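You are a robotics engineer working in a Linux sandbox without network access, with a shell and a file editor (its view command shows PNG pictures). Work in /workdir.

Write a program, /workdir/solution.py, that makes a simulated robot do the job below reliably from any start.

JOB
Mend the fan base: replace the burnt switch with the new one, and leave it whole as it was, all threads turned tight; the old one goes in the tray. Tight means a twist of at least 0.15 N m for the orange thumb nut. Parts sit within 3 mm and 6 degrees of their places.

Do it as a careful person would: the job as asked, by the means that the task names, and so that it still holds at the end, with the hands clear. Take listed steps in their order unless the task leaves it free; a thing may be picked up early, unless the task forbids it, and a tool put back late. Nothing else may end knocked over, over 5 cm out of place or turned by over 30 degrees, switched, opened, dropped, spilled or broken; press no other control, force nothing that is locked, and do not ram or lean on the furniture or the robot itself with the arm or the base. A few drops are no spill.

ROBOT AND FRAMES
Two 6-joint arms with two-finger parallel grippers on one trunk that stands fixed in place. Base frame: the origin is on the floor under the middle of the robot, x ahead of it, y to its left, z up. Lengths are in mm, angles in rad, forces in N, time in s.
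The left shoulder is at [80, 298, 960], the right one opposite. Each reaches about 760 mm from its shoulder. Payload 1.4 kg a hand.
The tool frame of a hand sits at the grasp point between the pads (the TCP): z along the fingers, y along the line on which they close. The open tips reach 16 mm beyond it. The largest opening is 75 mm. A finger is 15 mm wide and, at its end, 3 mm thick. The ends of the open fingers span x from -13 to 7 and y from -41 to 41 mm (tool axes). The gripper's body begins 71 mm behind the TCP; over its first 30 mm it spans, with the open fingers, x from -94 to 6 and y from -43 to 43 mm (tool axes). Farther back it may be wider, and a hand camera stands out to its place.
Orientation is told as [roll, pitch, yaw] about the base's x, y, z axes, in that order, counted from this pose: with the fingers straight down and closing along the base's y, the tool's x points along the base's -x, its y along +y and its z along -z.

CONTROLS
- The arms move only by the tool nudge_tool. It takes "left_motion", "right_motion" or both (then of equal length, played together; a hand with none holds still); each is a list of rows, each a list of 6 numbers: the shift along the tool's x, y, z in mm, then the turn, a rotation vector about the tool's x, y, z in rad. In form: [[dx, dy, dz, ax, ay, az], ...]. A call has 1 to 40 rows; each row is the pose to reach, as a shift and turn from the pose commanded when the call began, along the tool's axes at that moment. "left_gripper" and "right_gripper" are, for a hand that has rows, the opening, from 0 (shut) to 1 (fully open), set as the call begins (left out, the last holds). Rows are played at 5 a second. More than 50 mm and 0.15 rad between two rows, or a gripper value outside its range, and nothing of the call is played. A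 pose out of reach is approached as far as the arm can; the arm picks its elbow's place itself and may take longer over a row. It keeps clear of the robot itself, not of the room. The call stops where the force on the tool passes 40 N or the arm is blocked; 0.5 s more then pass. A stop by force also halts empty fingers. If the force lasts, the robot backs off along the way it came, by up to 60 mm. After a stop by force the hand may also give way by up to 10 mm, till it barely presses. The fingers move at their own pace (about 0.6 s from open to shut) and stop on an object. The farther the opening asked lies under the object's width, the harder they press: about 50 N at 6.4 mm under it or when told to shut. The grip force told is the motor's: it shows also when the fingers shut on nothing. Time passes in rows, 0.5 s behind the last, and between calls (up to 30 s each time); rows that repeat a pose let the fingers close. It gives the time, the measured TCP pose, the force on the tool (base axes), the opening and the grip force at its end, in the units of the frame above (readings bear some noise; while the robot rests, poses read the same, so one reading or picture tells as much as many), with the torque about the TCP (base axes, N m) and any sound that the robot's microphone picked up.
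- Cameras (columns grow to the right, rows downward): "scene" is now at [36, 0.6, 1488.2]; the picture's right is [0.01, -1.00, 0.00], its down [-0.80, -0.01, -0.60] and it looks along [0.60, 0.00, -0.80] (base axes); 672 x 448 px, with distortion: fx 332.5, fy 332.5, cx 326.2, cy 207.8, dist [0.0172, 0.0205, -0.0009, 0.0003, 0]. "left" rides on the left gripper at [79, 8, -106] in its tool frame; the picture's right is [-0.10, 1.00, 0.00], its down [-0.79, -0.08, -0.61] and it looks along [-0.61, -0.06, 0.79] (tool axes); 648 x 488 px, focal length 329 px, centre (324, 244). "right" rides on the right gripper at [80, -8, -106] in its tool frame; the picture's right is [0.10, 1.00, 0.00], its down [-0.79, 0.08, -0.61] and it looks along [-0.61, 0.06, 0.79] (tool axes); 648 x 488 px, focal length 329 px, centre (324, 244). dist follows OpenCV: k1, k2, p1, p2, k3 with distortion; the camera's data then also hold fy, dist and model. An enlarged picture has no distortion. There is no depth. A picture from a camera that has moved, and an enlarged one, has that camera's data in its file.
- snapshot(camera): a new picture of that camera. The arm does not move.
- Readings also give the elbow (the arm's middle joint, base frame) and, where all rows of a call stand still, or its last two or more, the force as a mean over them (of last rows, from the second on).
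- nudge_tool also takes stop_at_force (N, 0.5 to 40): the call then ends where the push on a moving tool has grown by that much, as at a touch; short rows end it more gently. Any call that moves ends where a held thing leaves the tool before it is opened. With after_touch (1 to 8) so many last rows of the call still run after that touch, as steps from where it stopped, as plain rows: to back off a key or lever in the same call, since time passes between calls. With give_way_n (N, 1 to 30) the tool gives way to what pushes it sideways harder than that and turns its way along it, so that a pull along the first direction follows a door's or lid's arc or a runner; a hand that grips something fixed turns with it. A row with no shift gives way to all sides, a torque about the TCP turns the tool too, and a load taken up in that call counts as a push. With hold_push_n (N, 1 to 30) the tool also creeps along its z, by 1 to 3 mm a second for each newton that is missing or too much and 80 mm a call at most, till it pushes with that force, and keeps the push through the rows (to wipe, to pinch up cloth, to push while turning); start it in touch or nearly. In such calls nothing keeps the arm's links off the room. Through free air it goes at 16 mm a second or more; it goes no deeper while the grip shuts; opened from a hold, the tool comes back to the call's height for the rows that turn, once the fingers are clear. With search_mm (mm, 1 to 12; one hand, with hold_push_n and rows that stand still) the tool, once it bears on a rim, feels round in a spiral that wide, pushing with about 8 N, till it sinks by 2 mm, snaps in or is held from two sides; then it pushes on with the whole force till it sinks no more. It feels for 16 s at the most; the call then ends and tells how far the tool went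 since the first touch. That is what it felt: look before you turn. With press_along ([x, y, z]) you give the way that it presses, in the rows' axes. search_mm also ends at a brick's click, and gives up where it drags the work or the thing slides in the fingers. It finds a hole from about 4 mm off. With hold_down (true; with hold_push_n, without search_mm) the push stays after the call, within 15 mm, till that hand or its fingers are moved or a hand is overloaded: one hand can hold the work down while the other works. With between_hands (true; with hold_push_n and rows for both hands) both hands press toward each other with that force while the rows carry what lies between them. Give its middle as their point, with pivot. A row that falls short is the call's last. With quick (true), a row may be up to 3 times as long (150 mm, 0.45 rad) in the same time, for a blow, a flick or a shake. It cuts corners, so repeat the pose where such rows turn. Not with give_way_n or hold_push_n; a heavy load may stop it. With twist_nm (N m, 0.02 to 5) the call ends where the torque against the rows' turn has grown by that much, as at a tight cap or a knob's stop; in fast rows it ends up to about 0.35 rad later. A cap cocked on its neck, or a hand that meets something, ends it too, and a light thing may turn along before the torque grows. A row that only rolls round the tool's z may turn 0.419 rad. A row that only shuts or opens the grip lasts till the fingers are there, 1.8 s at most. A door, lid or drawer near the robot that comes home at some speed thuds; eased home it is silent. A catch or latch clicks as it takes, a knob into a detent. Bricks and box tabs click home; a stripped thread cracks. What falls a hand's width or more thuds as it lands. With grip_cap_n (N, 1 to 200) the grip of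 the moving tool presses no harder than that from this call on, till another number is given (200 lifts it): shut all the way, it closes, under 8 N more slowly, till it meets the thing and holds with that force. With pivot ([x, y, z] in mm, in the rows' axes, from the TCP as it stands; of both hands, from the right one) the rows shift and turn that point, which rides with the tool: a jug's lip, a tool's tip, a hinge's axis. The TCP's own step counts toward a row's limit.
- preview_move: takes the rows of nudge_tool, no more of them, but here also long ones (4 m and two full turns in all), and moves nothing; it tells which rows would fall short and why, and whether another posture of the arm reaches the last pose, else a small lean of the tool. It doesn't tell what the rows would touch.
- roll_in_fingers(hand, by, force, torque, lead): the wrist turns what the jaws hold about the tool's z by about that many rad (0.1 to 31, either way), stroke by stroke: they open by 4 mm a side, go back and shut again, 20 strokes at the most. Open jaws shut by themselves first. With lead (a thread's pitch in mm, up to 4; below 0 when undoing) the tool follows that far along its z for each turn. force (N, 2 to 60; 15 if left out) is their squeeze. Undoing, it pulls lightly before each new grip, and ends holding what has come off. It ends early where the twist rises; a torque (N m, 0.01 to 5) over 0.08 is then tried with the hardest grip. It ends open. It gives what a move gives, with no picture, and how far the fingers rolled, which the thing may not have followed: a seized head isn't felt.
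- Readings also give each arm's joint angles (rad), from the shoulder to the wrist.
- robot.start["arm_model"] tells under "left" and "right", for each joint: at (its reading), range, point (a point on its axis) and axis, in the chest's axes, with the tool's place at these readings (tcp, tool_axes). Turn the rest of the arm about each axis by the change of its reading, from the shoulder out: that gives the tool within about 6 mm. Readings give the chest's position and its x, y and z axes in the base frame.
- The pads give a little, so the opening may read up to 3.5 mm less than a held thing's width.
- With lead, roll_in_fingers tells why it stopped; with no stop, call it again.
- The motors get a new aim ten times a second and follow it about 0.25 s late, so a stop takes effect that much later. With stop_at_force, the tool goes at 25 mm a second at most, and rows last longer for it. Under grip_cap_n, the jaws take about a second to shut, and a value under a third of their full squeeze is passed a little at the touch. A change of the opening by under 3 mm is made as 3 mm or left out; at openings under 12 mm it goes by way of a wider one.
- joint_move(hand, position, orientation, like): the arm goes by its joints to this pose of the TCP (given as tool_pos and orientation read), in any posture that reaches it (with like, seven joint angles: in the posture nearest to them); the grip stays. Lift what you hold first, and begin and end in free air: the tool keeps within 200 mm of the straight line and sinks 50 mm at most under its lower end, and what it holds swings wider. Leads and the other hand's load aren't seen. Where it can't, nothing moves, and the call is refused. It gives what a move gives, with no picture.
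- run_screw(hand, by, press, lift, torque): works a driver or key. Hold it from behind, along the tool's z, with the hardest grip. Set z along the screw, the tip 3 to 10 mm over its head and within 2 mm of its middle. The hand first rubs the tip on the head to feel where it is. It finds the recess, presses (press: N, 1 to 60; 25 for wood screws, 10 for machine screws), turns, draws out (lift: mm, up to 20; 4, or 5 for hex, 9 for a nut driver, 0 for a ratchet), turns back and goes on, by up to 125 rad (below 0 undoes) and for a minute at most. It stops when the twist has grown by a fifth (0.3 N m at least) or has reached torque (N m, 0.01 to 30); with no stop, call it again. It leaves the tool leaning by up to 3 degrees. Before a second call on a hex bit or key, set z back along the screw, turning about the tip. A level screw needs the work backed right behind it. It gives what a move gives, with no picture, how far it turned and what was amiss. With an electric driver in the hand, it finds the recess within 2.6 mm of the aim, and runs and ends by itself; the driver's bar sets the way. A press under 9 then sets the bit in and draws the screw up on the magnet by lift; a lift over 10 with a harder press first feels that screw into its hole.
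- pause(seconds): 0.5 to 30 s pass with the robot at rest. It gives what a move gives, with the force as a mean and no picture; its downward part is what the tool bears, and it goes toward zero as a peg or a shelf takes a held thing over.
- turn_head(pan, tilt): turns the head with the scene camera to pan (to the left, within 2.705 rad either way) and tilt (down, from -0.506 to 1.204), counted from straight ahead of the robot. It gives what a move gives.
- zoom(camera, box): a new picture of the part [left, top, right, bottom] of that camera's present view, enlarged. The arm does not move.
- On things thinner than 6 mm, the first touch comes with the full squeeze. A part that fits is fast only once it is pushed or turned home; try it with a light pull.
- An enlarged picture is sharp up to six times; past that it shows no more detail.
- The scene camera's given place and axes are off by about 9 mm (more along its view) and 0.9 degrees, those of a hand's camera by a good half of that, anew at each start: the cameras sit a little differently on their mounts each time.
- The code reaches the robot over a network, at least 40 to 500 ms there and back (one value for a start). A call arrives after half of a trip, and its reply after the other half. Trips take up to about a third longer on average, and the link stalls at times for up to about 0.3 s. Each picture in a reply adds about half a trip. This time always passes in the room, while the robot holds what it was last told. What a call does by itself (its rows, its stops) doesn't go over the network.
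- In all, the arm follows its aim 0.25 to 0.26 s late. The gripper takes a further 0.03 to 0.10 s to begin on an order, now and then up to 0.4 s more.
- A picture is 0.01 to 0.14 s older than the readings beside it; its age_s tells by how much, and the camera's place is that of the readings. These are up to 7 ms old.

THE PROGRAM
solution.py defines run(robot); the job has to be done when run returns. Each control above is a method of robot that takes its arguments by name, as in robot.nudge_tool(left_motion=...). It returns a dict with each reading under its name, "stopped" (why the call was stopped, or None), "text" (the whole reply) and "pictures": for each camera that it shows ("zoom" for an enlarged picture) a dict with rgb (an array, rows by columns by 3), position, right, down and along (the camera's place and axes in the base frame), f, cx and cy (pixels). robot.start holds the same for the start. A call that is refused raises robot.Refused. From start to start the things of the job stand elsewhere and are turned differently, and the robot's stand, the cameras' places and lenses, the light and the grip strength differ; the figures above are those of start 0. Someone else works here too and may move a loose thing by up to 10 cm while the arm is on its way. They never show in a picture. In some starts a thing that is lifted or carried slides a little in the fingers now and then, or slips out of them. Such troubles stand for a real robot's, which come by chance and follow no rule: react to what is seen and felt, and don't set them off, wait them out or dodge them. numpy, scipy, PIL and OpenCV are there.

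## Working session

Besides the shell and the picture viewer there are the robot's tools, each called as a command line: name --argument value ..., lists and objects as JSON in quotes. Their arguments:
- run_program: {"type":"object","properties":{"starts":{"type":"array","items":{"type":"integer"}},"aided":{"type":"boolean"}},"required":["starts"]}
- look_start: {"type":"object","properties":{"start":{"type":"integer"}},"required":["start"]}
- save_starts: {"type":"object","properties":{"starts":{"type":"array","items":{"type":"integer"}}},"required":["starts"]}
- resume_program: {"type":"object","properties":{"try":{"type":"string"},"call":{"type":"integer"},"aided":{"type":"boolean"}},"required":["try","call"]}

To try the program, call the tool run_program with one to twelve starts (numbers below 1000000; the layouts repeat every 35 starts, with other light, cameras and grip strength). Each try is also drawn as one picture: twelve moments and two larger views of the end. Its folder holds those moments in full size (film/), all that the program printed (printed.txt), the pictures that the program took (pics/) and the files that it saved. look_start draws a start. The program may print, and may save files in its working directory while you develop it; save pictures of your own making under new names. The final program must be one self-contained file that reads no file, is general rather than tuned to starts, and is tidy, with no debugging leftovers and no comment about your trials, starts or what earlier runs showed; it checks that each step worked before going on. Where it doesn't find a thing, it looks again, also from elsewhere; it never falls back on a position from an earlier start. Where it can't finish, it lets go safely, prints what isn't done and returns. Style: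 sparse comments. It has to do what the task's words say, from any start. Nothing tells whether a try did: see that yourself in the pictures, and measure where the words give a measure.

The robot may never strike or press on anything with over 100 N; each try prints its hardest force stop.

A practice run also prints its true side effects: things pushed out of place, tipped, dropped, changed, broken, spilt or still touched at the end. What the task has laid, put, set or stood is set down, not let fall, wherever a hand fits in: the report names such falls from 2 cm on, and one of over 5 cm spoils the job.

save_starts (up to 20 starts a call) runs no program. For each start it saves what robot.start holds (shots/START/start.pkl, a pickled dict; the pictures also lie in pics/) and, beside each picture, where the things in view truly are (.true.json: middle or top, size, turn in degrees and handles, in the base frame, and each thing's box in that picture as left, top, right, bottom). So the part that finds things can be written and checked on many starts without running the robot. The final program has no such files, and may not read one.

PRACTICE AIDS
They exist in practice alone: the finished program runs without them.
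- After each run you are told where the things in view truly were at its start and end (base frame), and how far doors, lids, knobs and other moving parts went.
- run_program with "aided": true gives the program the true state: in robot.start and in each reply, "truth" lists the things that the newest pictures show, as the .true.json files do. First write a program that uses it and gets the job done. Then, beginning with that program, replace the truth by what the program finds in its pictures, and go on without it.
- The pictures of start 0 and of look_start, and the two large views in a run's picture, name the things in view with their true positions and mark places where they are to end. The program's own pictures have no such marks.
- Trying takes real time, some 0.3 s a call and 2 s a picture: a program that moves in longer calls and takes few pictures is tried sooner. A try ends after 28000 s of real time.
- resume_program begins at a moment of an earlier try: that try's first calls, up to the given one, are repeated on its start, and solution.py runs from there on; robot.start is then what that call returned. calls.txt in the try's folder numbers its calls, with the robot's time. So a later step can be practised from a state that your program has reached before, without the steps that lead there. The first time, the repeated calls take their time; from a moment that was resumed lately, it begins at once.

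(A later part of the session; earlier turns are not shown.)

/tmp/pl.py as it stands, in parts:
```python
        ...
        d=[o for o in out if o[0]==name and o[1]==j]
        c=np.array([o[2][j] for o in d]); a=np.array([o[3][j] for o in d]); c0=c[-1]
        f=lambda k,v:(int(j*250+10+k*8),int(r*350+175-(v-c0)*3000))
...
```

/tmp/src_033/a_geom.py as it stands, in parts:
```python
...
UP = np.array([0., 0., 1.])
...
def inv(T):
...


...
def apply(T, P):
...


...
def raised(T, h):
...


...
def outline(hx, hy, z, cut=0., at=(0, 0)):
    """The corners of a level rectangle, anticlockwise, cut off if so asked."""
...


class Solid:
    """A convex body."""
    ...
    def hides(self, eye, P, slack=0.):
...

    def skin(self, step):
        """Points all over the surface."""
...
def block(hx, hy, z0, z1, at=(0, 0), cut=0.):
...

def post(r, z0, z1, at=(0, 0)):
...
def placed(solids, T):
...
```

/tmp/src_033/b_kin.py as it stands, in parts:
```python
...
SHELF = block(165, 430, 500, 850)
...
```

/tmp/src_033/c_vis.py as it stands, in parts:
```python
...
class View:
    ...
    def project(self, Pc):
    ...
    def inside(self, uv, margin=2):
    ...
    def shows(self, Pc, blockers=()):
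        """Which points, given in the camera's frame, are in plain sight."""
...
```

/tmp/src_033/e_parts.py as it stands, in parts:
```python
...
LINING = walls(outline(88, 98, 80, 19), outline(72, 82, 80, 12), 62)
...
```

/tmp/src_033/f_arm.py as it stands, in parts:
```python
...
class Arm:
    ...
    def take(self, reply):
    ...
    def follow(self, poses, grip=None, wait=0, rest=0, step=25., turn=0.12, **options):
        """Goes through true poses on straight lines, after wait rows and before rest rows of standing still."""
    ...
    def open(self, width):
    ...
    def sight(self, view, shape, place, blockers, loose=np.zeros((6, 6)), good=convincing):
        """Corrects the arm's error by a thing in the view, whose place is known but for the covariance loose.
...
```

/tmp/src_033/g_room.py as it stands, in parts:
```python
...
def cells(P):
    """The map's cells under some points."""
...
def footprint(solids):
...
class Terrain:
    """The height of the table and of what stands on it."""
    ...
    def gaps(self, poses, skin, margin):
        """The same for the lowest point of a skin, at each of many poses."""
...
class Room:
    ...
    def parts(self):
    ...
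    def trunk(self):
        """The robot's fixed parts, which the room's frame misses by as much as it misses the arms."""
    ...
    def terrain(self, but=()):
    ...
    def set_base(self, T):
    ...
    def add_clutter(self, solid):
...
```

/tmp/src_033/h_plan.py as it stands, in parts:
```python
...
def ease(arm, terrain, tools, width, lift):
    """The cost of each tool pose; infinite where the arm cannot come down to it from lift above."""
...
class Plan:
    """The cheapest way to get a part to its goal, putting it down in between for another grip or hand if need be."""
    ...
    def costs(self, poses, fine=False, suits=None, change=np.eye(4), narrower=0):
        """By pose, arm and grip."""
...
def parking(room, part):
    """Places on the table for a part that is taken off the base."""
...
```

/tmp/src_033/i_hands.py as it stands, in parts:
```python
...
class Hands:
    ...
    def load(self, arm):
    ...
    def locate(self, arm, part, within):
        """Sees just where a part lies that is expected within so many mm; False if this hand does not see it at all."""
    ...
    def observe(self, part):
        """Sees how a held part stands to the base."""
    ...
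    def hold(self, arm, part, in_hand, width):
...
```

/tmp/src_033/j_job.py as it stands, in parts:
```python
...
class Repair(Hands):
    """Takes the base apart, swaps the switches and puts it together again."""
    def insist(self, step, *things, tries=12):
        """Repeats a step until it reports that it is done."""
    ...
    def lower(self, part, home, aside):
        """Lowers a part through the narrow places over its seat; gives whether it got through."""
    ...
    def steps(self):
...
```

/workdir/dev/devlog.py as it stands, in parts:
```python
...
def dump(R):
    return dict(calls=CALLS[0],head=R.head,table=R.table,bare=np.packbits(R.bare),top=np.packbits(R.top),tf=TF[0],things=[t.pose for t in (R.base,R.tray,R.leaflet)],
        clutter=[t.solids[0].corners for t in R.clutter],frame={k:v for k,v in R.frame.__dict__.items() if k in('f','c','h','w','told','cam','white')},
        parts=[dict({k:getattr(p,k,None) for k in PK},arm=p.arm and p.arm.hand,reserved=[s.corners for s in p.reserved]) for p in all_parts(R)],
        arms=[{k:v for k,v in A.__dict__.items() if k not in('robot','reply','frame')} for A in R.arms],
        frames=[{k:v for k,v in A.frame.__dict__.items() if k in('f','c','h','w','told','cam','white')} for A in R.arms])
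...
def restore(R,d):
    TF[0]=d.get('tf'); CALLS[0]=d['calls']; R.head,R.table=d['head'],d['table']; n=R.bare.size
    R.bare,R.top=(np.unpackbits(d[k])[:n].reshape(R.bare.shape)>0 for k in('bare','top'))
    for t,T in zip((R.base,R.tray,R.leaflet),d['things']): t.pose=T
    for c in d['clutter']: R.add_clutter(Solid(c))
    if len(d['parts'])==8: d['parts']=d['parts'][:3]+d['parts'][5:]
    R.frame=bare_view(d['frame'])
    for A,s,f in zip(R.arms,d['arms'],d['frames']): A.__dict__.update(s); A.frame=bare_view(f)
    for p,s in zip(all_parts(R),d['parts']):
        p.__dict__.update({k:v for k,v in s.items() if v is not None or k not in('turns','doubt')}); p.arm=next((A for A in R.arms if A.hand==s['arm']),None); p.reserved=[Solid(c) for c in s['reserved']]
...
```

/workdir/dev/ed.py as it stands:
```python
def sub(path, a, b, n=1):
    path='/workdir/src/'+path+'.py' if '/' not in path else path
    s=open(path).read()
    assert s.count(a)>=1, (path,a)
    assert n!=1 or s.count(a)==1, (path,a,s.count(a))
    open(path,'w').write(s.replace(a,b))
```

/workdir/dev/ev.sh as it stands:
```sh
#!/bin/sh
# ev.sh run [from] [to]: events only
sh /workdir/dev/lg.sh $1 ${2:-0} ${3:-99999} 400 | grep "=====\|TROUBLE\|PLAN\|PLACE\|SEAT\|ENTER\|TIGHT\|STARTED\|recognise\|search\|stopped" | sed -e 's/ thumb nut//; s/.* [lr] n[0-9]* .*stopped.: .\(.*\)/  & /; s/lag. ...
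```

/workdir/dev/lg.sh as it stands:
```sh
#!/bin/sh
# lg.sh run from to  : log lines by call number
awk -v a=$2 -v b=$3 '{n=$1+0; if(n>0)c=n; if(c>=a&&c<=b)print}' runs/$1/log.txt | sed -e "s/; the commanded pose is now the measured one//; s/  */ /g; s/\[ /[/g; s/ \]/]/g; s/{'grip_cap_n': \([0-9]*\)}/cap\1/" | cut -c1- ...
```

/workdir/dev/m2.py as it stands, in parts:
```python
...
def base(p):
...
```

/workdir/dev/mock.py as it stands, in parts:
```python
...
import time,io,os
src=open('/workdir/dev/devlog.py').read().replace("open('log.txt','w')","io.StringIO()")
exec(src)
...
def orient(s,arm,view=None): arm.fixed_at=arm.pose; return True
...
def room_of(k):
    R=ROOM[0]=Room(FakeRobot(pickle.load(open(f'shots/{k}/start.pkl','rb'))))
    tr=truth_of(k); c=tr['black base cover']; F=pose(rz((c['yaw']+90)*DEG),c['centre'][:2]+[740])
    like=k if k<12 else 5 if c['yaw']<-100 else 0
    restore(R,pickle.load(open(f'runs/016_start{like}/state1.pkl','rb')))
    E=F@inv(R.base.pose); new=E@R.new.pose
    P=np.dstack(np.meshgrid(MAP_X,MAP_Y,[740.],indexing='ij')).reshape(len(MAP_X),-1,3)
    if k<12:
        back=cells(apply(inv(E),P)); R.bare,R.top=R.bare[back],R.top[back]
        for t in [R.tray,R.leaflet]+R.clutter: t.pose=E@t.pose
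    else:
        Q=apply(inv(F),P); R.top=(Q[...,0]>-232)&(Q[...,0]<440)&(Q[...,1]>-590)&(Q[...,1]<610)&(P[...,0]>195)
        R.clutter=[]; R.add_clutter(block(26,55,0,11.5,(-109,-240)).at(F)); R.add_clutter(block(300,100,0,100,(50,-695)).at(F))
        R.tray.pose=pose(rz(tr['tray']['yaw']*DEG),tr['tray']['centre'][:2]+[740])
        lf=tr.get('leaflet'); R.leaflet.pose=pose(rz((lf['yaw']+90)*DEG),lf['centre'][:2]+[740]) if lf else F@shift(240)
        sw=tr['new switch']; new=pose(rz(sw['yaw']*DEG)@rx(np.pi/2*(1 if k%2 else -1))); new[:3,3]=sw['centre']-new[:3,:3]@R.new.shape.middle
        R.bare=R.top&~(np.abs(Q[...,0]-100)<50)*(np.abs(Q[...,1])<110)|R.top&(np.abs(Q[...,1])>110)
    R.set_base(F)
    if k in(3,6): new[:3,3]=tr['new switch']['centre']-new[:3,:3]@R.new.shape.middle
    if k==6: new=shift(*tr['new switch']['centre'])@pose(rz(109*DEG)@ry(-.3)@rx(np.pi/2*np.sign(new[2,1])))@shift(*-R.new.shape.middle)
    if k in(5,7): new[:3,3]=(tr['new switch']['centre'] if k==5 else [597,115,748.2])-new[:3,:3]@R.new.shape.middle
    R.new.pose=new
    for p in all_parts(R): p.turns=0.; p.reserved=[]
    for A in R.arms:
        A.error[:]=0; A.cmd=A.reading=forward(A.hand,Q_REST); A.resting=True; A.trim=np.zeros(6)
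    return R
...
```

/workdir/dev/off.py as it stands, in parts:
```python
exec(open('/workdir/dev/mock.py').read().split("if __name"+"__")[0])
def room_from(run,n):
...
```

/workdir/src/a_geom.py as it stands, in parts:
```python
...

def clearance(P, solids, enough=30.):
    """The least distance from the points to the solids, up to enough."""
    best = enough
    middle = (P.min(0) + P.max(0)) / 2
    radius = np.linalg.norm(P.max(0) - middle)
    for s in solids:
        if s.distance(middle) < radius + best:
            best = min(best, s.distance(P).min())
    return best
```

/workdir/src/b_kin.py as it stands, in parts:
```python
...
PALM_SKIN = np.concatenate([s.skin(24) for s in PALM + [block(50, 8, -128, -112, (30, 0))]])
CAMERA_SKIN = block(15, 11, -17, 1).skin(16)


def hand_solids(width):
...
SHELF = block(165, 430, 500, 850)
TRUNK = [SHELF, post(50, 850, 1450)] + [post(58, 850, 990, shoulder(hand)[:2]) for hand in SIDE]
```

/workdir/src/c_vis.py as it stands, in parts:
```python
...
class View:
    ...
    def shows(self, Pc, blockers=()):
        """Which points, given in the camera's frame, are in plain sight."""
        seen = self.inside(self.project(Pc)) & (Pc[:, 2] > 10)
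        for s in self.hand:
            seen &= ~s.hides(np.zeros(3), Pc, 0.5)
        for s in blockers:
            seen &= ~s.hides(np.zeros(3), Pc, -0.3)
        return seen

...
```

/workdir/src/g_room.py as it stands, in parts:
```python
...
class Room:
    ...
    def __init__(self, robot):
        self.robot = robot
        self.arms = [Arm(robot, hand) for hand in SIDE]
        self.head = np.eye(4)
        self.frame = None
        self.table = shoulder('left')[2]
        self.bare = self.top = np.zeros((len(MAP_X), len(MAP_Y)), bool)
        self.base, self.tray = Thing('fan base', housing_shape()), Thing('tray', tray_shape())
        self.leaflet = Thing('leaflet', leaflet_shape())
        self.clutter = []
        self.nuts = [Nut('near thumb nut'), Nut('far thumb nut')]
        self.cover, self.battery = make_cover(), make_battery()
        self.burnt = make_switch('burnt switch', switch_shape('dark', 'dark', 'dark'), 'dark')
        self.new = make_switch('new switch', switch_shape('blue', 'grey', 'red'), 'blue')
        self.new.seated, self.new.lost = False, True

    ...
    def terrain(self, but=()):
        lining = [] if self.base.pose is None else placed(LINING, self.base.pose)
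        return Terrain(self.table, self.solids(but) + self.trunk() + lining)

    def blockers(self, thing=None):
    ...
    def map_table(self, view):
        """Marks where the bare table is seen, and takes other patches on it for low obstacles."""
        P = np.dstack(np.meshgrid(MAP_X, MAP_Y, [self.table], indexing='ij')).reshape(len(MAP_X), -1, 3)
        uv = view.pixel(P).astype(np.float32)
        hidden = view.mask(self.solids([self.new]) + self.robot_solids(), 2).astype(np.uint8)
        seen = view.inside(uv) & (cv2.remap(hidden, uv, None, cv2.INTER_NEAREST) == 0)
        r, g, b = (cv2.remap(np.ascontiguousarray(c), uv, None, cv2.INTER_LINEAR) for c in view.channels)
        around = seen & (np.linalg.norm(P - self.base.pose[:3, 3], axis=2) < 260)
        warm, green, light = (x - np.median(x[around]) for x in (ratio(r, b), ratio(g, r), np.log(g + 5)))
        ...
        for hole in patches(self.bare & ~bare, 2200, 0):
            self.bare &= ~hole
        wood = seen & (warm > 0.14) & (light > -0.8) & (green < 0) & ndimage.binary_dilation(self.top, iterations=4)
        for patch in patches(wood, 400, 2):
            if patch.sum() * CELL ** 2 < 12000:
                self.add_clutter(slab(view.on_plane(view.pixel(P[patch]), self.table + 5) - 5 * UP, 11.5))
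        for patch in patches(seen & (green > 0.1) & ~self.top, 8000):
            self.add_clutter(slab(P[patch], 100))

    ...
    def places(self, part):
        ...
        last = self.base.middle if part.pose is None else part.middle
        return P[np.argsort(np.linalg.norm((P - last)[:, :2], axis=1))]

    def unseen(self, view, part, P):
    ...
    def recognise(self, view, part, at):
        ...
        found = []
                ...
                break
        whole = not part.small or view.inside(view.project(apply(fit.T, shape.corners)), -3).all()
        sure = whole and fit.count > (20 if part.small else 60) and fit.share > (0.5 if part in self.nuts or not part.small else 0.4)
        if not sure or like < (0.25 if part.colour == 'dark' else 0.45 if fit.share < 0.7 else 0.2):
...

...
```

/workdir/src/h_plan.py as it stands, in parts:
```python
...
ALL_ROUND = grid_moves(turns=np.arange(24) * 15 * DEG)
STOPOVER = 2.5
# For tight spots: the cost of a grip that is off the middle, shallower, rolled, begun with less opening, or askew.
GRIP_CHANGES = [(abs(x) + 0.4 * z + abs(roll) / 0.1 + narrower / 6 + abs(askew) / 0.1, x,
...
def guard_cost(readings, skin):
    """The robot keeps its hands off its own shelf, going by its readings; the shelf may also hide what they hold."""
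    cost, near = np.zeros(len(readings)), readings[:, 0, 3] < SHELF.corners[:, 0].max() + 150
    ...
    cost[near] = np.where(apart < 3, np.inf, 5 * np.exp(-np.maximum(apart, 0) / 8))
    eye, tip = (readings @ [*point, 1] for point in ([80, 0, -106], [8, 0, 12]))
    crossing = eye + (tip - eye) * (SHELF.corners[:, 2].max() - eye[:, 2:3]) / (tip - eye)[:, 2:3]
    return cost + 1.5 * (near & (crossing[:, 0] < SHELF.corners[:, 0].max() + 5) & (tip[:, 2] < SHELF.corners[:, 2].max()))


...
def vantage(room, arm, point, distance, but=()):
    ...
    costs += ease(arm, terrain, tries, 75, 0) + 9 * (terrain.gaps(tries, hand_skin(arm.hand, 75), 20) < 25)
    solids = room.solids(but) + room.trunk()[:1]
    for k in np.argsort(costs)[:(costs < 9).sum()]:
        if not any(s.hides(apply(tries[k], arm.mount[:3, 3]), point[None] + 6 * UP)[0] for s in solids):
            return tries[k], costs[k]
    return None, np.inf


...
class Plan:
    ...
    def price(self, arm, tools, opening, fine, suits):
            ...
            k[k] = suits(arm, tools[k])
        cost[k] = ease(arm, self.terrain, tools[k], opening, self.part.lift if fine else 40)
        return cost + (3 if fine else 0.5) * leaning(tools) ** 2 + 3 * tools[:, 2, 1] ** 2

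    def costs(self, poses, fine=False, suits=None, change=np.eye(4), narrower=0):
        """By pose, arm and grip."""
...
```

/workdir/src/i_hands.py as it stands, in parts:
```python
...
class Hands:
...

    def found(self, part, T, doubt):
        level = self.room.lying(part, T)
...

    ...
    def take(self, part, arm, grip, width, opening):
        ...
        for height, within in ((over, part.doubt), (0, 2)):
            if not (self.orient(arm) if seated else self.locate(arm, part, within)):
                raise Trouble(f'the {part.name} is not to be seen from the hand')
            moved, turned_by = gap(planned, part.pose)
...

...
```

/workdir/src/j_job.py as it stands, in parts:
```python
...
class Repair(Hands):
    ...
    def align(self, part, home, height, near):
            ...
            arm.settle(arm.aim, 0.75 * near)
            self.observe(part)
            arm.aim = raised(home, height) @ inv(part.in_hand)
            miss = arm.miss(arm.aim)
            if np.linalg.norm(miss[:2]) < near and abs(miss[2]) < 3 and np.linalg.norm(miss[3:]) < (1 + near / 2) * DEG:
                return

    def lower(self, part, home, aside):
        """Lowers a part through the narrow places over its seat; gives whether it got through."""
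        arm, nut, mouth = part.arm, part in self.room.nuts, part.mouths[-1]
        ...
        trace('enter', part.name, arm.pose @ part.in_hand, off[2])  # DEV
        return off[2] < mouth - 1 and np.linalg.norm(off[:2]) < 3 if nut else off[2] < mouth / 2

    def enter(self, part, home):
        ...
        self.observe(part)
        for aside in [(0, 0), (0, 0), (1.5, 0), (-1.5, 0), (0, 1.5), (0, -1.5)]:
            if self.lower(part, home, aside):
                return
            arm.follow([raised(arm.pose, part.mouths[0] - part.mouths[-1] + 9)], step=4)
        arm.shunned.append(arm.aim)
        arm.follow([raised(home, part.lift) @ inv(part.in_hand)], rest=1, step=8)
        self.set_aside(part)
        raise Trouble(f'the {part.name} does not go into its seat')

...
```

View /tmp/m.png

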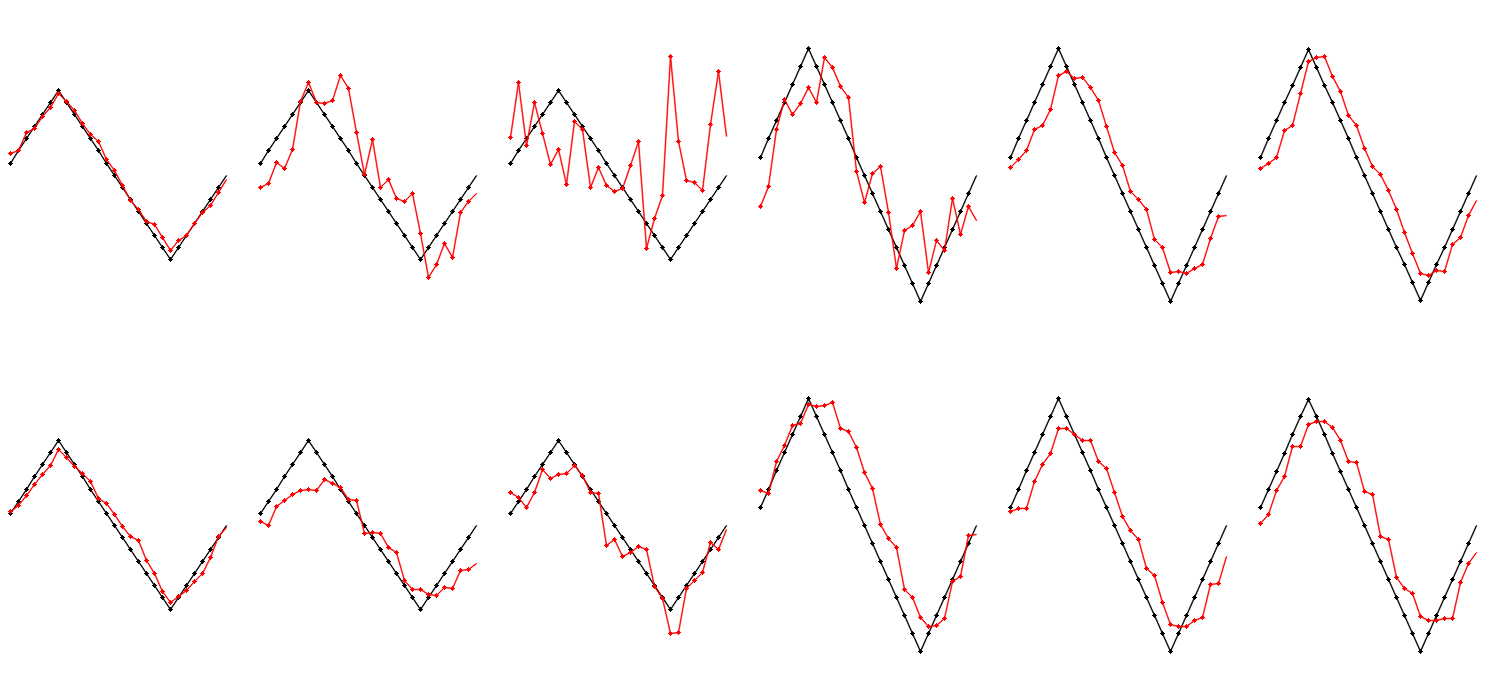

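```bash
cd /workdir; sed -i 's/a=np.array(\[o\[3\]\[j\] for o in d\])/a=np.array([np.delete(o[4],2)[j] for o in d])/' /tmp/pl.py; python /tmp/pl.py; python - <<'E'
import pickle,numpy as np
out=pickle.load(open('/workdir/runs/036_start45/joints.pkl','rb'))
for name in ('far','mid'):
    d=np.array([o[3]-np.delete(o[4],2) for o in out if o[0]==name]); print(d.mean(0).round(4),d.std(0).round(4))
    d=np.array([np.delete(o[4],2) for o in out if o[0]==name and o[1]==5]); print((d*1000).round().astype(int).T)
E
```

```text
far 0 [3, -1, 2, 0, 0, -1, 0, 1, 1, 0, 2, 3, 2, 2, 1, 0, 0, 1, 3, 2, 2, 2, -1, -1, 0, -2, -1, -1]
far 1 [-8, -14, -11, -12, -12, 0, -1, 1, 2, 11, 22, 19, 7, -1, 12, 4, 11, 12, 12, 16, 8, -12, -12, -8, -13, -5, -6, -10]
far 2 [8, 23, 0, 7, -4, -19, -16, -29, -3, -4, -9, -5, 1, -11, -3, 13, 19, -14, 6, 19, 66, 29, 16, 23, 10, 25, 32, 14]
far 3 [-15, -21, -6, -6, -14, -17, -16, -15, 5, 11, 8, 16, -1, -10, 6, 14, 3, -9, 8, 26, 28, 7, 2, 2, 11, -5, -9, -19]
far 4 [-3, -9, -11, -8, -14, -15, -9, -3, 1, 7, 10, 12, 10, 9, 8, 7, 11, 12, 9, 10, 9, 3, -2, -8, -12, -11, -8, -12]
far 5 [-2, -8, -12, -8, -14, -9, -5, 3, 9, 10, 9, 8, 10, 9, 10, 13, 13, 12, 11, 11, 10, 4, -2, -8, -4, -8, -7, -8]
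mid 0 [1, -1, -1, -2, -2, -3, -2, -1, -1, 2, 2, 1, 3, 4, 4, 5, 7, 4, 4, 3, 2, 1, -1, -3, -4, -2, 1, 0]
mid 1 [-4, -8, -7, -9, -9, -13, -16, -12, -6, -2, 0, -1, 3, -3, 1, 5, 3, 7, 3, 2, 6, 2, -2, -6, -10, -7, -11, -12]
mid 2 [6, 2, -4, -5, -3, -9, -11, -7, 2, 2, 1, 2, -10, -4, -7, -2, 6, 6, 0, -1, -10, -8, 0, -2, -5, 2, -4, -3]
mid 3 [3, -1, 3, 2, 2, -3, -3, 3, 9, 15, 14, 20, 17, 18, 17, 12, 13, 16, 11, 14, 9, 1, -3, -7, -3, -5, 1, -3]
mid 4 [-3, -5, -11, -10, -9, -14, -11, -5, -1, 4, 10, 9, 13, 10, 9, 10, 13, 10, 12, 10, 9, 3, -3, -8, -12, -9, -13, -11]
mid 5 [-4, -9, -6, -8, -4, -10, -7, -1, 5, 9, 10, 9, 15, 12, 16, 8, 13, 8, 9, 13, 12, 3, -1, -7, -13, -7, -8, -10]
[ 0.0002  0.0005 -0.001   0.0007  0.      0.0005] [0.0006 0.002  0.0039 0.0026 0.001  0.0009]
[[ 499  497  497  497  497  499  499  497  497  499  499  497  499  497
   499  499  499  499  499  497  497  497  497  496  499  499  497  499]
 [1051 1063 1058 1054 1054 1044 1044 1040 1040 1061 1065 1061 1068 1061
  1058 1054 1054 1052 1052 1051 1049 1047 1056 1054 1056 1056 1065 1063]
 [ 621  590  607  625  625  646  648  651  653  588  593  599  579  609
   614  625  630  630  630  634  639  618  607  600  599  600  588  604]
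 [ 939  946  951  948  944  937  932  930  929  948  955  951  951  960
   951  949  946  942  942  941  935  930  946  942  946  946  953  958]
 [1737 1737 1737 1737 1737 1737 1737 1737 1737 1737 1737 1737 1737 1737
  1737 1737 1737 1737 1737 1737 1737 1737 1737 1737 1737 1737 1737 1737]
 [ 307  307  309  319  319  330  340  342  342  337  330  323  319  312
   307  304  298  291  284  278  271  271  271  271  281  283  290  295]]
[-0.      0.0002 -0.0002 -0.0001  0.     -0.0002] [0.0007 0.0009 0.0012 0.0011 0.0009 0.0007]
[[ 407  407  407  408  407  407  405  405  405  405  403  405  405  407
   405  401  405  401  407  407  407  403  407  403  403  405  401  405]
 [ 569  569  569  569  569  569  572  574  574  572  572  574  574  572
   572  572  572  571  572  572  571  571  571  571  571  571  569  569]
 [1288 1288 1290 1290 1288 1288 1272 1272 1272 1286 1281 1276 1276 1283
  1283 1290 1286 1286 1272 1274 1288 1288 1286 1286 1286 1286 1290 1290]
 [1290 1288 1288 1288 1288 1288 1292 1292 1292 1290 1290 1292 1292 1290
  1292 1288 1288 1288 1292 1292 1290 1290 1292 1290 1290 1290 1290 1290]
 [1562 1562 1564 1564 1566 1566 1566 1566 1566 1566 1564 1566 1566 1566
  1566 1564 1566 1566 1566 1566 1566 1566 1566 1566 1566 1567 1566 1566]
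 [ 105  106  115  119  129  129  138  138  138  136  131  124  124  115
   113   99   98   87   82   80   73   70   72   72   72   84   89   93]]
```

```bash
cd /workdir; cat > /tmp/e.py <<'E'
exec(open('/workdir/dev/ed.py').read())
sub('b_kin',"post(58, 850, 990,","post(84, 850, 990,")
sub('b_kin',"CAMERA_SKIN = block(15, 11, -17, 1).skin(16)\n","CAMERA_SKIN = block(15, 11, -17, 1).skin(16)\nSIGHT_LINE = np.linspace([12, 0, 2], [80, 0, -106], 14)\n")
sub('c_vis','''            seen &= ~s.hides(np.zeros(3), Pc, -0.3)
''','''            seen &= ~s.hides(np.zeros(3), Pc, -0.3) & ~s.hides(np.zeros(3), nearer, 2)
''')
sub('c_vis','''        """Which points, given in the camera's frame, are in plain sight."""
        seen = self.inside(self.project(Pc)) & (Pc[:, 2] > 10)
''','''        """Which points, given in the camera's frame, are in plain sight and not just beside a nearer thing's outline."""
        seen = self.inside(self.project(Pc)) & (Pc[:, 2] > 10)
        nearer = Pc * (1 - 25 / np.linalg.norm(Pc, axis=1, keepdims=True))
''')
sub('g_room','''        self.clutter = []
        self.nuts =''','''        self.clutter, self.fences = [], []
        self.nuts =''')
sub('g_room','''        lining = [] if self.base.pose is None else placed(LINING, self.base.pose)
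        return Terrain(self.table, self.solids(but) + self.trunk() + lining)
''','''        return Terrain(self.table, self.solids(but) + self.trunk() + self.fences)
''')
sub('g_room','''            self.bare &= ~hole
''','''            self.bare &= ~hole
        # A wall may stand right behind the table.
        depth = apply(inv(self.base.pose), P)[..., 0]
        back = max(depth[self.top].max(), 350)
        self.bare &= depth < back - 170
        self.fences = placed(LINING + [block(150, 900, 0, 900, (back + 130, 0))], self.base.pose)
''')
sub('g_room','''        return P[np.argsort(np.linalg.norm((P - last)[:, :2], axis=1))]
''','''        P = P if part.pose is None or last[2] > self.table + 100 else np.r_[[last], P]
        return P[np.argsort(np.linalg.norm((P - last)[:, :2], axis=1))]
''')
sub('g_room','''        whole = not part.small or view.inside(view.project(apply(fit.T, shape.corners)), -3).all()
''','''        corners = apply(fit.T, shape.corners)
        whole = not part.small or (view.inside(view.project(corners), -3).all() and max(fit.share, view.shows(corners, others).mean()) > 0.7)
''')
sub('h_plan','''    """The robot keeps its hands off its own shelf, going by its readings; the shelf may also hide what they hold."""''','''    """The robot keeps its hands off its own shelf, going by its readings."""''')
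sub('h_plan','''    eye, tip = (readings @ [*point, 1] for point in ([80, 0, -106], [8, 0, 12]))
    crossing = eye + (tip - eye) * (SHELF.corners[:, 2].max() - eye[:, 2:3]) / (tip - eye)[:, 2:3]
    return cost + 1.5 * (near & (crossing[:, 0] < SHELF.corners[:, 0].max() + 5) & (tip[:, 2] < SHELF.corners[:, 2].max()))
''','''    return cost
''')
sub('h_plan','''        cost[k] = ease(arm, self.terrain, tools[k], opening, self.part.lift if fine else 40)
''','''        cost[k] = ease(arm, self.terrain, tools[k], opening, self.part.lift if fine else 40)
        k = np.isfinite(cost) & (not fine)
        cost[k] += BLIND * (self.terrain.gaps(tools[k], SIGHT_LINE, 2) < 0)
''')
sub('h_plan',"STOPOVER = 2.5\n","STOPOVER, BLIND = 2.5, 1.5\n")
sub('h_plan','''    solids = room.solids(but) + room.trunk()[:1]
    for k in np.argsort(costs)[:(costs < 9).sum()]:
        if not any(s.hides(apply(tries[k], arm.mount[:3, 3]), point[None] + 6 * UP)[0] for s in solids):
            return tries[k], costs[k]
    return None, np.inf
''','''    around, best = point + np.r_[[6 * UP], outline(10, 10, 0)], (None, np.inf)
    for k in np.argsort(costs)[:(costs < 9).sum()]:
        if costs[k] < best[1]:
            hidden = room.hidden(apply(tries[k], arm.mount[:3, 3]), around, solids)
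            cost = np.inf if hidden[0] else costs[k] + 2 * hidden.mean()
            best = min(best, (tries[k], cost), key=lambda pair: pair[1])
    return best
''')
sub('h_plan',"hidden = room.hidden(apply(tries[k], arm.mount[:3, 3]), around, solids)","hidden = behind(solids, apply(tries[k], arm.mount[:3, 3]), around)")
sub('h_plan',"    around, best = point","    solids = room.solids(but) + room.trunk()[:1]\n    around, best = point")
sub('a_geom','''def clearance(P''','''def behind(solids, eye, P):
    """Which points the solids hide."""
    return np.any([s.hides(eye, P) for s in solids], 0)


def clearance(P''')
sub('i_hands','''            if not (self.orient(arm) if seated else self.locate(arm, part, within)):
''','''            # Should a blind grip fail, the part has to be looked at anew.
            part.lost = not seated and self.hidden(arm, part)
            if not (self.orient(arm) if seated or part.lost else self.locate(arm, part, within)):
''')
sub('i_hands','''    def found(self, part, T, doubt):''','''    def hidden(self, arm, part):
        solids, eye = self.room.solids([part]) + self.room.trunk()[:1], apply(arm.pose, arm.mount[:3, 3])
        return behind(solids, eye, apply(part.pose, part.skin)).mean() > 0.6

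    def found(self, part, T, doubt):''')
sub('j_job',"off[2] < mouth - 1 and np.linalg.norm(off[:2]) < 3 if nut","off[2] < mouth and np.linalg.norm(off[:2]) < 7 if nut")
sub('j_job','''        self.observe(part)
        for aside in [(0, 0), (0, 0), (1.5, 0), (-1.5, 0), (0, 1.5), (0, -1.5)]:
            if self.lower(part, home, aside):
                return
            arm.follow([raised(arm.pose, part.mouths[0] - part.mouths[-1] + 9)], step=4)
        arm.shunned.append(arm.aim)
        arm.follow([raised(home, part.lift) @ inv(part.in_hand)], rest=1, step=8)
''','''        for aside in [(0, 0), (0, 0), (1.5, 0), (-1.5, 0), (0, 1.5), (0, -1.5)]:
            self.observe(part)
            if self.lower(part, home, aside):
                return
            arm.follow([raised(arm.pose, part.mouths[0] - part.mouths[-1] + 9), raised(home, part.lift) @ inv(part.in_hand)], rest=1, step=5)
        arm.shunned.append(arm.aim)
''')
sub('dev/devlog.py',"clutter=[t.solids[0].corners for t in R.clutter],","clutter=[t.solids[0].corners for t in R.clutter],fences=[s.corners for s in R.fences],")
sub('dev/devlog.py',"    for c in d['clutter']: R.add_clutter(Solid(c))\n","    for c in d['clutter']: R.add_clutter(Solid(c))\n    R.fences=[Solid(c) for c in d['fences']] if 'fences' in d else placed(LINING+[block(150,900,0,900,(570,0))],R.base.pose)\n")
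sub('dev/mock.py',"    R.set_base(F)\n","    R.set_base(F); R.fences=placed(LINING+[block(150,900,0,900,(570,0))],F); R.bare=R.bare&(apply(inv(F),P)[...,0]<270)\n")
E
python /tmp/e.py && (python dev/mock.py $(seq 0 2 34) > /tmp/mockA.txt 2>&1 & python dev/mock.py $(seq 1 2 33) > /tmp/mockB.txt 2>&1; wait); cat /tmp/mockA.txt /tmp/mockB.txt | sort -n | cut -c1-420
```

```text
0 [530. 150.] nea:l25/176 >-150,86 far:l30/64 >-150,-106 cove:l-0(1.8) >-86,278 batt:l-0(2.6) >-166,-10 burn:l35(2.3) >13,-249 new:r-5(9.3) >-94,-363* new:l50(5.7) >-147,-159* new:l5(0.3) >0,-4 batt:l-0(0.2) >0,0 cove:l-0(0.2) near:l-10(0.2) >-56,68 far:l25(0.9) >56,-68 23s
1 [480. 150.] nea:l25/176 >60,214 far:l20/88 >76,278 cove:l-0(1.6) >-68,278 batt:l-0(2.9) >-100,438 burn:l25(0.8) >-9,-230 new:r45(7.2) >-153,-158* new:l10(0.3) >0,-4 batt:l-0(0.1) >0,0 cove:l-0(0.1) near:l15(0.2) >-56,68 far:l20(0.2) >56,-68 19s
2 [480. 150.] nea:l25/176 >60,214 far:l20/88 >-148,-90 cove:l-0(1.6) >-68,278 batt:l-0(2.8) >-116,454 burn:l30(1.7) >20,-263 new:l50(5.9) >-145,-159* new:l5(0.4) >0,-4 batt:l-0(0.1) >0,0 cove:l-0(0.1) near:l15(0.2) >-56,68 far:l25(0.7) >56,-68 19s
3 [480. 200.] nea:l25/168 >-20,180 far:l10/168 >60,212 cove:l-0(1.7) >-84,308 batt:l30(3.7) >-116,-380 burn:l20(0.7) >22,-233 new:r37(9.6) >-26,-327* new:r50(5.4) >-151,-145* new:l5(0.2) >0,-4 batt:l30(1.0) >0,0 cove:l0(0.0) near:l-5(0.1) >-56,68 far:l15(0.1) >56,-68 24s
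4 [380. 150.] nea:l25/176 >112,358 far:l-0/104 >-32,-250 cove:l-0(1.7) >-16,278 batt:l-0(2.8) >-16,438 burn:r25(0.8) >94,-300 new:r-10(9.4) >-22,-309* new:r50(5.5) >-10,-314* new:r25(0.8) >0,-4 batt:l-0(0.0) >0,0 cove:l0(0.0) near:l10(0.2) >-56,68 far:l5(0.1) >56,-68 29s
5 [ 410. -127.] nea:r5/160 >-153,88 far:r10/144 >-153,-25 cove:r50(6.0) >-97,281 !!no hand can take the battery to its place FAILED no hand can take the battery to its place 10s
6 [530. 150.] nea:l25/176 >-22,182 far:l30/64 >-150,38 cove:l-0(2.0) >-102,278 batt:l-0(3.3) >-150,438 burn:l35(1.9) >22,-229 new:r-7(9.6) >-62,-393* new:r50(5.6) >-153,-95* new:l5(0.3) >0,-4 batt:l0(0.2) >0,0 cove:l-0(0.2) near:l-10(0.1) >-56,68 far:l30(1.1) >56,-68 23s
7 [480. 150.] nea:l25/176 >-116,166 far:l20/88 >-148,-58 cove:l-0(1.7) >-36,278 batt:l-0(2.8) >-116,422 burn:l25(0.8) >-10,-233 new:lV20(19.0) >-147,-114* new:l50(5.3) >-145,-127* new:l5(0.4) >0,-4 batt:l0(0.1) >0,0 cove:l-0(0.1) near:l-10(0.1) >-56,68 far:l25(0.9) >56,-68 25s
8 [530. 150.] nea:l25/176 >-22,182 far:l30/64 >26,198 cove:l-0(2.2) >-102,278 batt:l-0(3.4) >-150,438 burn:l40(3.7) >68,-214 new:l50(5.5) >-146,-111* new:l5(0.3) >0,-4 batt:l0(0.2) >0,0 cove:l-0(0.2) near:l-10(0.2) >-56,68 far:l25(1.1) >56,-68 22s
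9 [480. 200.] nea:l25/168 >-20,180 far:l10/168 >-36,-188 cove:l-0(1.8) >-84,324 batt:l20(3.5) >-132,-364 burn:l40(2.7) >84,-295 new:l-15(9.5) >-141,-111* new:l50(5.2) >-144,-113* new:l5(0.2) >0,-4 batt:l20(0.7) >0,0 cove:l0(0.0) near:l-5(0.1) >-56,68 far:l15(0.2) >56,-68 26s
10 [530. 100.] nea:l25/176 >-22,184 far:l35/64 >58,216 cove:l-10(2.1) >-102,280 batt:l-0(3.3) >-134,456 burn:l40(4.0) >2,-235 new:r0(9.2) >-87,-384* new:r50(5.8) >-155,-155* new:l15(0.5) >0,-4 batt:l-0(0.4) >0,0 cove:l-10(0.3) near:l-15(0.2) >-56,68 far:l30(1.6) >56,-68 28s
11 [ 445. -163.] nea:r5/152 >-147,123 far:r25/64 >91,-341 cove:r40(5.7) >-124,259 batt:r-0(3.1) >-170,33 burn:r5(0.2) >31,-218 new:r-5(16.9) >-185,-127* new:r-35(9.9) >-141,-59* new:r20(1.8) >-0,-4 batt:r-0(0.0) >0,0 cove:r40(1.9) near:r5(0.1) >-56,68 far:r30(0.4) >56,-68 20s
12 [480. 200.] nea:l25/168 >60,180 far:l10/168 >-148,-60 cove:l-0(1.5) >-68,260 batt:l-0(2.9) >-116,420 burn:l25(0.9) >34,-229 new:r50(5.6) >-131,-134* new:l10(0.3) >0,-4 batt:l-0(0.1) >0,0 cove:l-0(0.0) near:l-5(0.1) >-56,68 far:l15(1.0) >56,-68 18s
13 [530. 150.] nea:l25/176 >26,182 far:l30/64 >-134,-138 cove:l-0(1.8) >-102,262 batt:l-0(2.5) >-166,-10 burn:l35(1.8) >-7,-254 new:r50(5.9) >-171,-206* new:l5(0.3) >0,-4 batt:l0(0.2) >0,0 cove:l-0(0.2) near:l10(0.3) >-56,68 far:l30(1.0) >56,-68 16s
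14 [530. 150.] nea:l25/176 >26,182 far:l30/64 >-38,-202 cove:l-0(2.1) >-86,262 batt:l-0(3.1) >-134,422 burn:l35(3.8) >54,-195 new:l50(5.4) >-153,-69* new:l10(0.3) >0,-4 batt:l0(0.2) >0,0 cove:l-0(0.2) near:l10(0.3) >-56,68 far:l30(1.1) >56,-68 21s
15 [380. 100.] nea:l25/176 >112,184 far:l-0/192 >64,168 cove:l-0(1.7) >32,296 batt:l-0(2.3) >-48,472 burn:r15(0.3) >-17,-275 new:lV-28(15.7) >-70,198* new:l5(0.3) >0,-4 batt:l-0(0.0) >0,0 cove:l0(0.0) near:l15(0.2) >-56,68 far:l-0(0.1) >56,-68 19s
16 [ 375. -163.] nea:r-10/104 >-143,-31 far:r-0/152 >83,-167 cove:r30(3.4) >-120,240 batt:r-0(2.3) >-165,59 burn:r5(0.3) >91,-294 new:r-15(19.4) >12,228* new:lV50(11.2) >8,279* new:r35(2.8) >-0,-4 batt:r-0(0.0) >0,0 cove:r30(1.0) near:r-10(0.1) >-56,68 far:r30(0.4) >56,-68 18s
17 [430. 100.] nea:l25/176 >-98,168 far:l10/160 >94,168 cove:l-0(1.4) >-2,280 batt:l-0(2.3) >-98,472 burn:r25(0.8) >47,-216 new:r-35(5.4) >-13,-379* new:r25(0.8) >0,-4 batt:l0(0.1) >0,0 cove:l-0(0.0) near:l15(0.2) >-56,68 far:l15(0.2) >56,-68 22s
18 [480.  50.] nea:l25/176 >-100,170 far:l30/64 >-36,-182 cove:l10(1.8) >-36,314 batt:l10(2.4) >-164,-6 burn:r25(0.9) >96,-300 new:r20(9.4) >-14,-257* new:r-35(5.7) >-19,-256* new:r25(0.9) >0,-4 batt:l10(0.2) >0,0 cove:l10(0.3) near:l15(0.2) >-56,68 far:r30(0.5) >56,-68 24s
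19 [ 410. -127.] nea:r5/160 >-142,-13 far:r10/144 >-187,-36 cove:r40(5.2) >-74,258 batt:r-0(2.4) >-165,77 burn:r10(0.2) >69,-214 new:lV50(13.0) >-159,155* new:r0(2.4) >0,-4 batt:r-0(0.1) >0,0 cove:r40(1.9) near:r5(0.1) >-56,68 far:r10(0.4) >56,-68 16s
20 [480.  50.] nea:l25/176 >-100,170 far:l30/64 >-148,10 cove:l10(1.8) >-20,282 batt:l10(2.4) >-84,458 burn:r25(0.9) >23,-231 new:r0(8.9) >-35,-382* new:r50(5.5) >-128,-145* new:l10(0.3) >0,-4 batt:l10(0.2) >0,0 cove:l10(0.3) near:l15(0.2) >-56,68 far:r40(0.8) >56,-68 26s
21 [530. 250.] nea:l25/160 >58,194 far:l20/80 >-134,-142 cove:l-0(1.9) >-102,258 batt:l-0(2.7) >-166,-14 burn:l40(3.8) >85,-275 new:r0(9.1) >-80,-393* new:r50(5.4) >-145,-330* new:l5(0.2) >0,-4 batt:l-0(0.1) >0,0 cove:l0(0.1) near:l20(0.3) >-56,68 far:l25(0.5) >56,-68 27s
22 [430. 100.] nea:l25/176 >-66,168 far:l10/160 >78,168 cove:l-0(1.6) >-2,296 batt:l-0(2.4) >-98,472 burn:r25(0.8) >34,-241 new:r0(9.8) >-25,-443* new:r-35(5.7) >-49,-178* new:l10(0.3) >0,-4 batt:l-0(0.1) >0,0 cove:l0(0.0) near:l-15(0.2) >-56,68 far:l15(0.2) >56,-68 29s
23 [ 445. -163.] nea:r5/152 >-147,146 far:r25/64 >91,-318 cove:r50(7.7) >-79,281 batt:r-0(2.8) >-170,33 burn:r10(0.2) >7,-245 new:rV-30(13.3) >108,-262* new:r40(2.5) >-0,-4 batt:r0(0.0) >0,0 cove:r50(3.0) near:r15(0.1) >-56,68 far:r30(0.4) >56,-68 17s
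24 [380. 150.] nea:l25/176 >-64,166 far:l-0/104 >128,150 cove:l-0(1.4) >32,278 batt:l-0(2.4) >-64,454 burn:l15(0.4) >29,-236 new:lV50(8.4) >-53,-166* new:l15(0.4) >0,-4 batt:l0(0.0) >0,0 cove:l0(0.0) near:l-10(0.1) >-56,68 far:l20(0.2) >56,-68 20s
25 [530. 200.] nea:l25/168 >42,180 far:l25/72 >-150,-348 cove:l-0(1.9) >-86,260 batt:l-0(3.4) >-134,420 burn:l30(1.4) >3,-273 new:l40(9.5) >-143,-47* new:l50(5.4) >-131,-145* new:l5(0.2) >0,-4 batt:l0(0.1) >0,0 cove:l0(0.1) near:l-5(0.4) >-56,68 far:l25(0.4) >56,-68 22s
26 [ 410. -127.] nea:r5/160 >50,-183 far:r10/144 >95,-206 cove:r40(4.7) >-120,258 batt:r-0(3.2) >-165,54 burn:r5(0.2) >89,-294 new:r5(15.0) >8,-213* new:l50(9.9) >-170,136* new:r35(2.6) >0,-4 batt:r-0(0.0) >0,0 cove:r40(1.8) near:r10(0.1) >-56,68 far:r10(0.1) >56,-68 22s
27 [480. 250.] nea:l25/160 >60,194 far:l10/168 >12,178 cove:l-0(1.6) >-100,258 batt:l-0(3.2) >-164,2 burn:l35(1.8) >84,-298 new:r50(5.3) >-127,-331* new:l5(0.2) >0,-4 batt:l0(0.1) >0,0 cove:l-0(0.0) near:l15(0.2) >-56,68 far:l15(1.0) >56,-68 18s
28 [480. 200.] nea:l25/168 >60,180 far:l10/168 >-148,-60 cove:l-0(1.5) >-68,260 batt:l-0(2.9) >-116,420 burn:l25(0.9) >51,-211 new:r20(9.1) >-33,-387* new:l50(5.5) >-135,-135* new:l10(0.2) >0,-4 batt:l-0(0.1) >0,0 cove:l-0(0.0) near:l-5(0.1) >-56,68 far:l15(1.0) >56,-68 25s
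29 [430. 100.] nea:l25/176 >-98,168 far:l10/160 >94,168 cove:l-0(1.4) >-2,280 batt:l-0(2.3) >-98,472 burn:r25(0.8) >96,-300 new:r10(9.1) >-23,-194* new:r50(5.5) >-12,-296* new:r25(0.8) >0,-4 batt:l0(0.1) >0,0 cove:l-0(0.0) near:l15(0.2) >-56,68 far:l15(0.2) >56,-68 31s
30 [430. 100.] nea:l25/176 >-98,168 far:l10/160 >94,168 cove:l-0(1.4) >-2,280 batt:l-0(2.3) >-98,472 burn:r25(0.8) >96,-300 new:r20(8.8) >-12,-243* new:r-35(5.3) >-40,-183* new:l15(0.4) >0,-4 batt:l0(0.1) >0,0 cove:l-0(0.0) near:l15(0.2) >-56,68 far:l15(0.2) >56,-68 30s
31 [530. 150.] nea:l25/176 >26,182 far:l30/64 >-150,54 cove:l-0(1.8) >-86,262 batt:l-0(3.1) >-134,422 burn:l35(2.3) >1,-264 new:r50(5.3) >-152,-64* new:l5(0.3) >0,-4 batt:l0(0.2) >0,0 cove:l-0(0.2) near:l10(0.3) >-56,68 far:l30(1.1) >56,-68 16s
32 [530. 200.] nea:l25/168 >42,180 far:l25/72 >-134,-332 cove:l-0(1.9) >-86,260 batt:l-0(3.4) >-134,420 burn:l25(0.9) >9,-200 new:r50(5.5) >-131,-135* new:l10(0.3) >0,-4 batt:l0(0.1) >0,0 cove:l0(0.1) near:l-5(0.4) >-56,68 far:l25(0.5) >56,-68 17s
33 [430. 150.] nea:l25/176 >78,166 far:l5/192 >110,198 cove:l-0(1.4) >-18,278 batt:l-0(2.4) >-114,454 burn:l20(0.6) >-26,-257 new:r-35(6.1) >-125,-157* new:l5(0.5) >0,-4 batt:l-0(0.0) >0,0 cove:l-0(0.0) near:l15(0.2) >-56,68 far:l10(0.2) >56,-68 21s
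34 [530. 200.] nea:l25/168 >42,180 far:l25/72 >-134,-156 cove:l-0(2.1) >-86,260 batt:l-0(3.4) >-134,420 burn:l35(1.7) >59,-200 new:l-35(5.5) >-150,-38* new:l10(0.3) >0,-4 batt:l0(0.1) >0,0 cove:l-0(0.1) near:l-5(0.4) >-56,68 far:l25(0.6) >56,-68 16s
```

```bash
cd /workdir; cat > dev/t14.py <<'E'
exec(open('/workdir/dev/off.py').read())
k=int(sys.argv[1]); R=room_of(k); J=Repair(R)
J.search=lambda p:setattr(p,'lost',False); R.survey=lambda:None
for step in J.steps()[:int(sys.argv[2])]: J.insist(*step[1:],tries=5)
print(notes)
t=R.terrain(); im=np.dstack([np.clip((t.heights-R.table)*1.5+60,0,255)]*3).astype(np.uint8); im[R.bare&(t.heights<R.table+1)]=(60,110,60); im[R.top&~R.bare&(t.heights<R.table+1)]=(40,70,110)
for p in (R.cover,R.battery):
    im[footprint(p.reserved)&~ndimage.binary_erosion(footprint(p.reserved))]=(255,255,0)
p=R.parts[int(sys.argv[3])]
g=parking(R,p); pl=Plan(R,p,g); c=pl.costs(g.poses)+pl.usable; take=pl.costs(p.home[None],True)
print('take',take.min((0,2)),'put',c.min((0,2)))
tot=(c+take).min((1,2))
for T,a,b in sorted(zip(g.poses,c.min((1,2)),tot),key=lambda x:(-min(x[2],99),-min(x[1],99))):
    i,j=cells(T[:3,3]); cv2.circle(im,(int(j),int(i)),3,(0,255,0) if np.isfinite(b) else (0,255,255) if np.isfinite(a) else (0,0,255),-1)
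cv2.imwrite('/tmp/m.png',cv2.resize(im[::-1,::-1],None,fx=1.5,fy=1.5))
E
python dev/t14.py 5 4 3; sh dev/ev.sh 033_start40 | grep -E "PLAN|PLACE|TROUBLE" | cut -c1-120 | head -30
```

```text
['nea:r5/160', '>-153,88', 'far:r10/144', '>-153,-25', 'cove:r50(6.0)', '>-97,281']
take [ inf 0.03] put [0.26  inf]
 74 PLACE near [-142.1 134.8 -0.5] tilt 0.0 yaw 150.9 True
 162 PLACE far [134.1 -177.8 -0.5] tilt 0.0 yaw -14.1 True
 178 PLAN cover from [0. 0. 80.] tilt 0.0 yaw 0.0 right width 37 59 roll 0 lean 0 cost 2.89 
 198 PLACE cover [272.3 -334.2 4.] tilt 0.0 yaw -104.1 True
 217 PLAN battery from [0. 0. 63.] tilt 0.0 yaw 0.0 right width 30.6 52.6 roll 0 lean 0 cost 2.74 
 240 PLACE battery [-174.5 32.5 3.] tilt 0.0 yaw 0.9 True
 261 PLAN burnt switch from [0. -4. 39.] tilt 0.0 yaw -90.0 right width 16.0 30.0 roll 0 lean 5 cost 0.32 
 279 PLACE burnt switch [27.5 -240.1 11.1] tilt 0.0 yaw -68.5 True
 297 PLAN new switch from [-45.5 -251. 8.2] tilt 90.0 yaw -101.9 right width 23.3 31.299999999999997 roll -8 lean -15 co
 298 TROUBLE the right arm: out of reach
 303 PLAN new switch from [-45.5 -251. 8.2] tilt 90.0 yaw -101.9 right width 23.3 31.299999999999997 roll -8 lean -15 co
 322 PLACE new switch [143.2 -227.3 8.7] tilt 89.9 yaw -34.1 False
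 324 TROUBLE the right arm: out of reach
 330 PLACE new switch [420.3 -335.7 7.9] tilt 90.0 yaw -56.7 False
 332 TROUBLE the right arm: out of reach
 338 PLACE new switch [422.3 -336.2 7.9] tilt 90.0 yaw -71.7 False
 340 TROUBLE the right arm: stopped in row 36 (right hand): the arm was blocked (forearm on something outside)
 346 PLACE new switch [420.4 -335.8 9.2] tilt 89.9 yaw -69.1 False
 352 TROUBLE the right arm: stopped in row 1 (right hand): the arm was blocked (forearm on something outside)
 357 PLACE new switch [422.3 -336.2 9.2] tilt 89.8 yaw -84.0 False
 359 TROUBLE the right arm: stopped in row 5 (right hand): the arm was blocked (forearm on something outside)
 362 PLACE new switch [145.2 -226.7 9.2] tilt 89.8 yaw -54.0 False
 379 PLAN new switch from [145.7 -226.7 8.2] tilt 90.0 yaw -45.0 right width 34.0 48.0 roll 0 lean 45 cost 8.02 stops
 398 PLACE new switch [152.7 -281.5 7.1] tilt 7.5 yaw 165.9 False
 416 PLAN new switch from [154.1 -282. 7.1] tilt 0.0 yaw 166.3 right width 16.0 30.0 roll 0 lean 10 cost 0.17 
 436 PLACE new switch [0. -4. 39.] tilt 0.0 yaw -90.0 True
 461 PLAN battery from [-174.3 32.1 3.] tilt 0.0 yaw 1.4 right width 30.6 52.6 roll 0 lean 0 cost 0.04 
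 488 PLACE battery [0. 0. 63.] tilt 0.0 yaw 0.0 True
 512 PLAN cover from [271.4 -334. 4.] tilt 0.0 yaw -103.3 right width 37 59 roll 0 lean 0 cost 0.02 
 535 PLACE cover [0. 0. 80.] tilt 0.0 yaw 0.0 True
```

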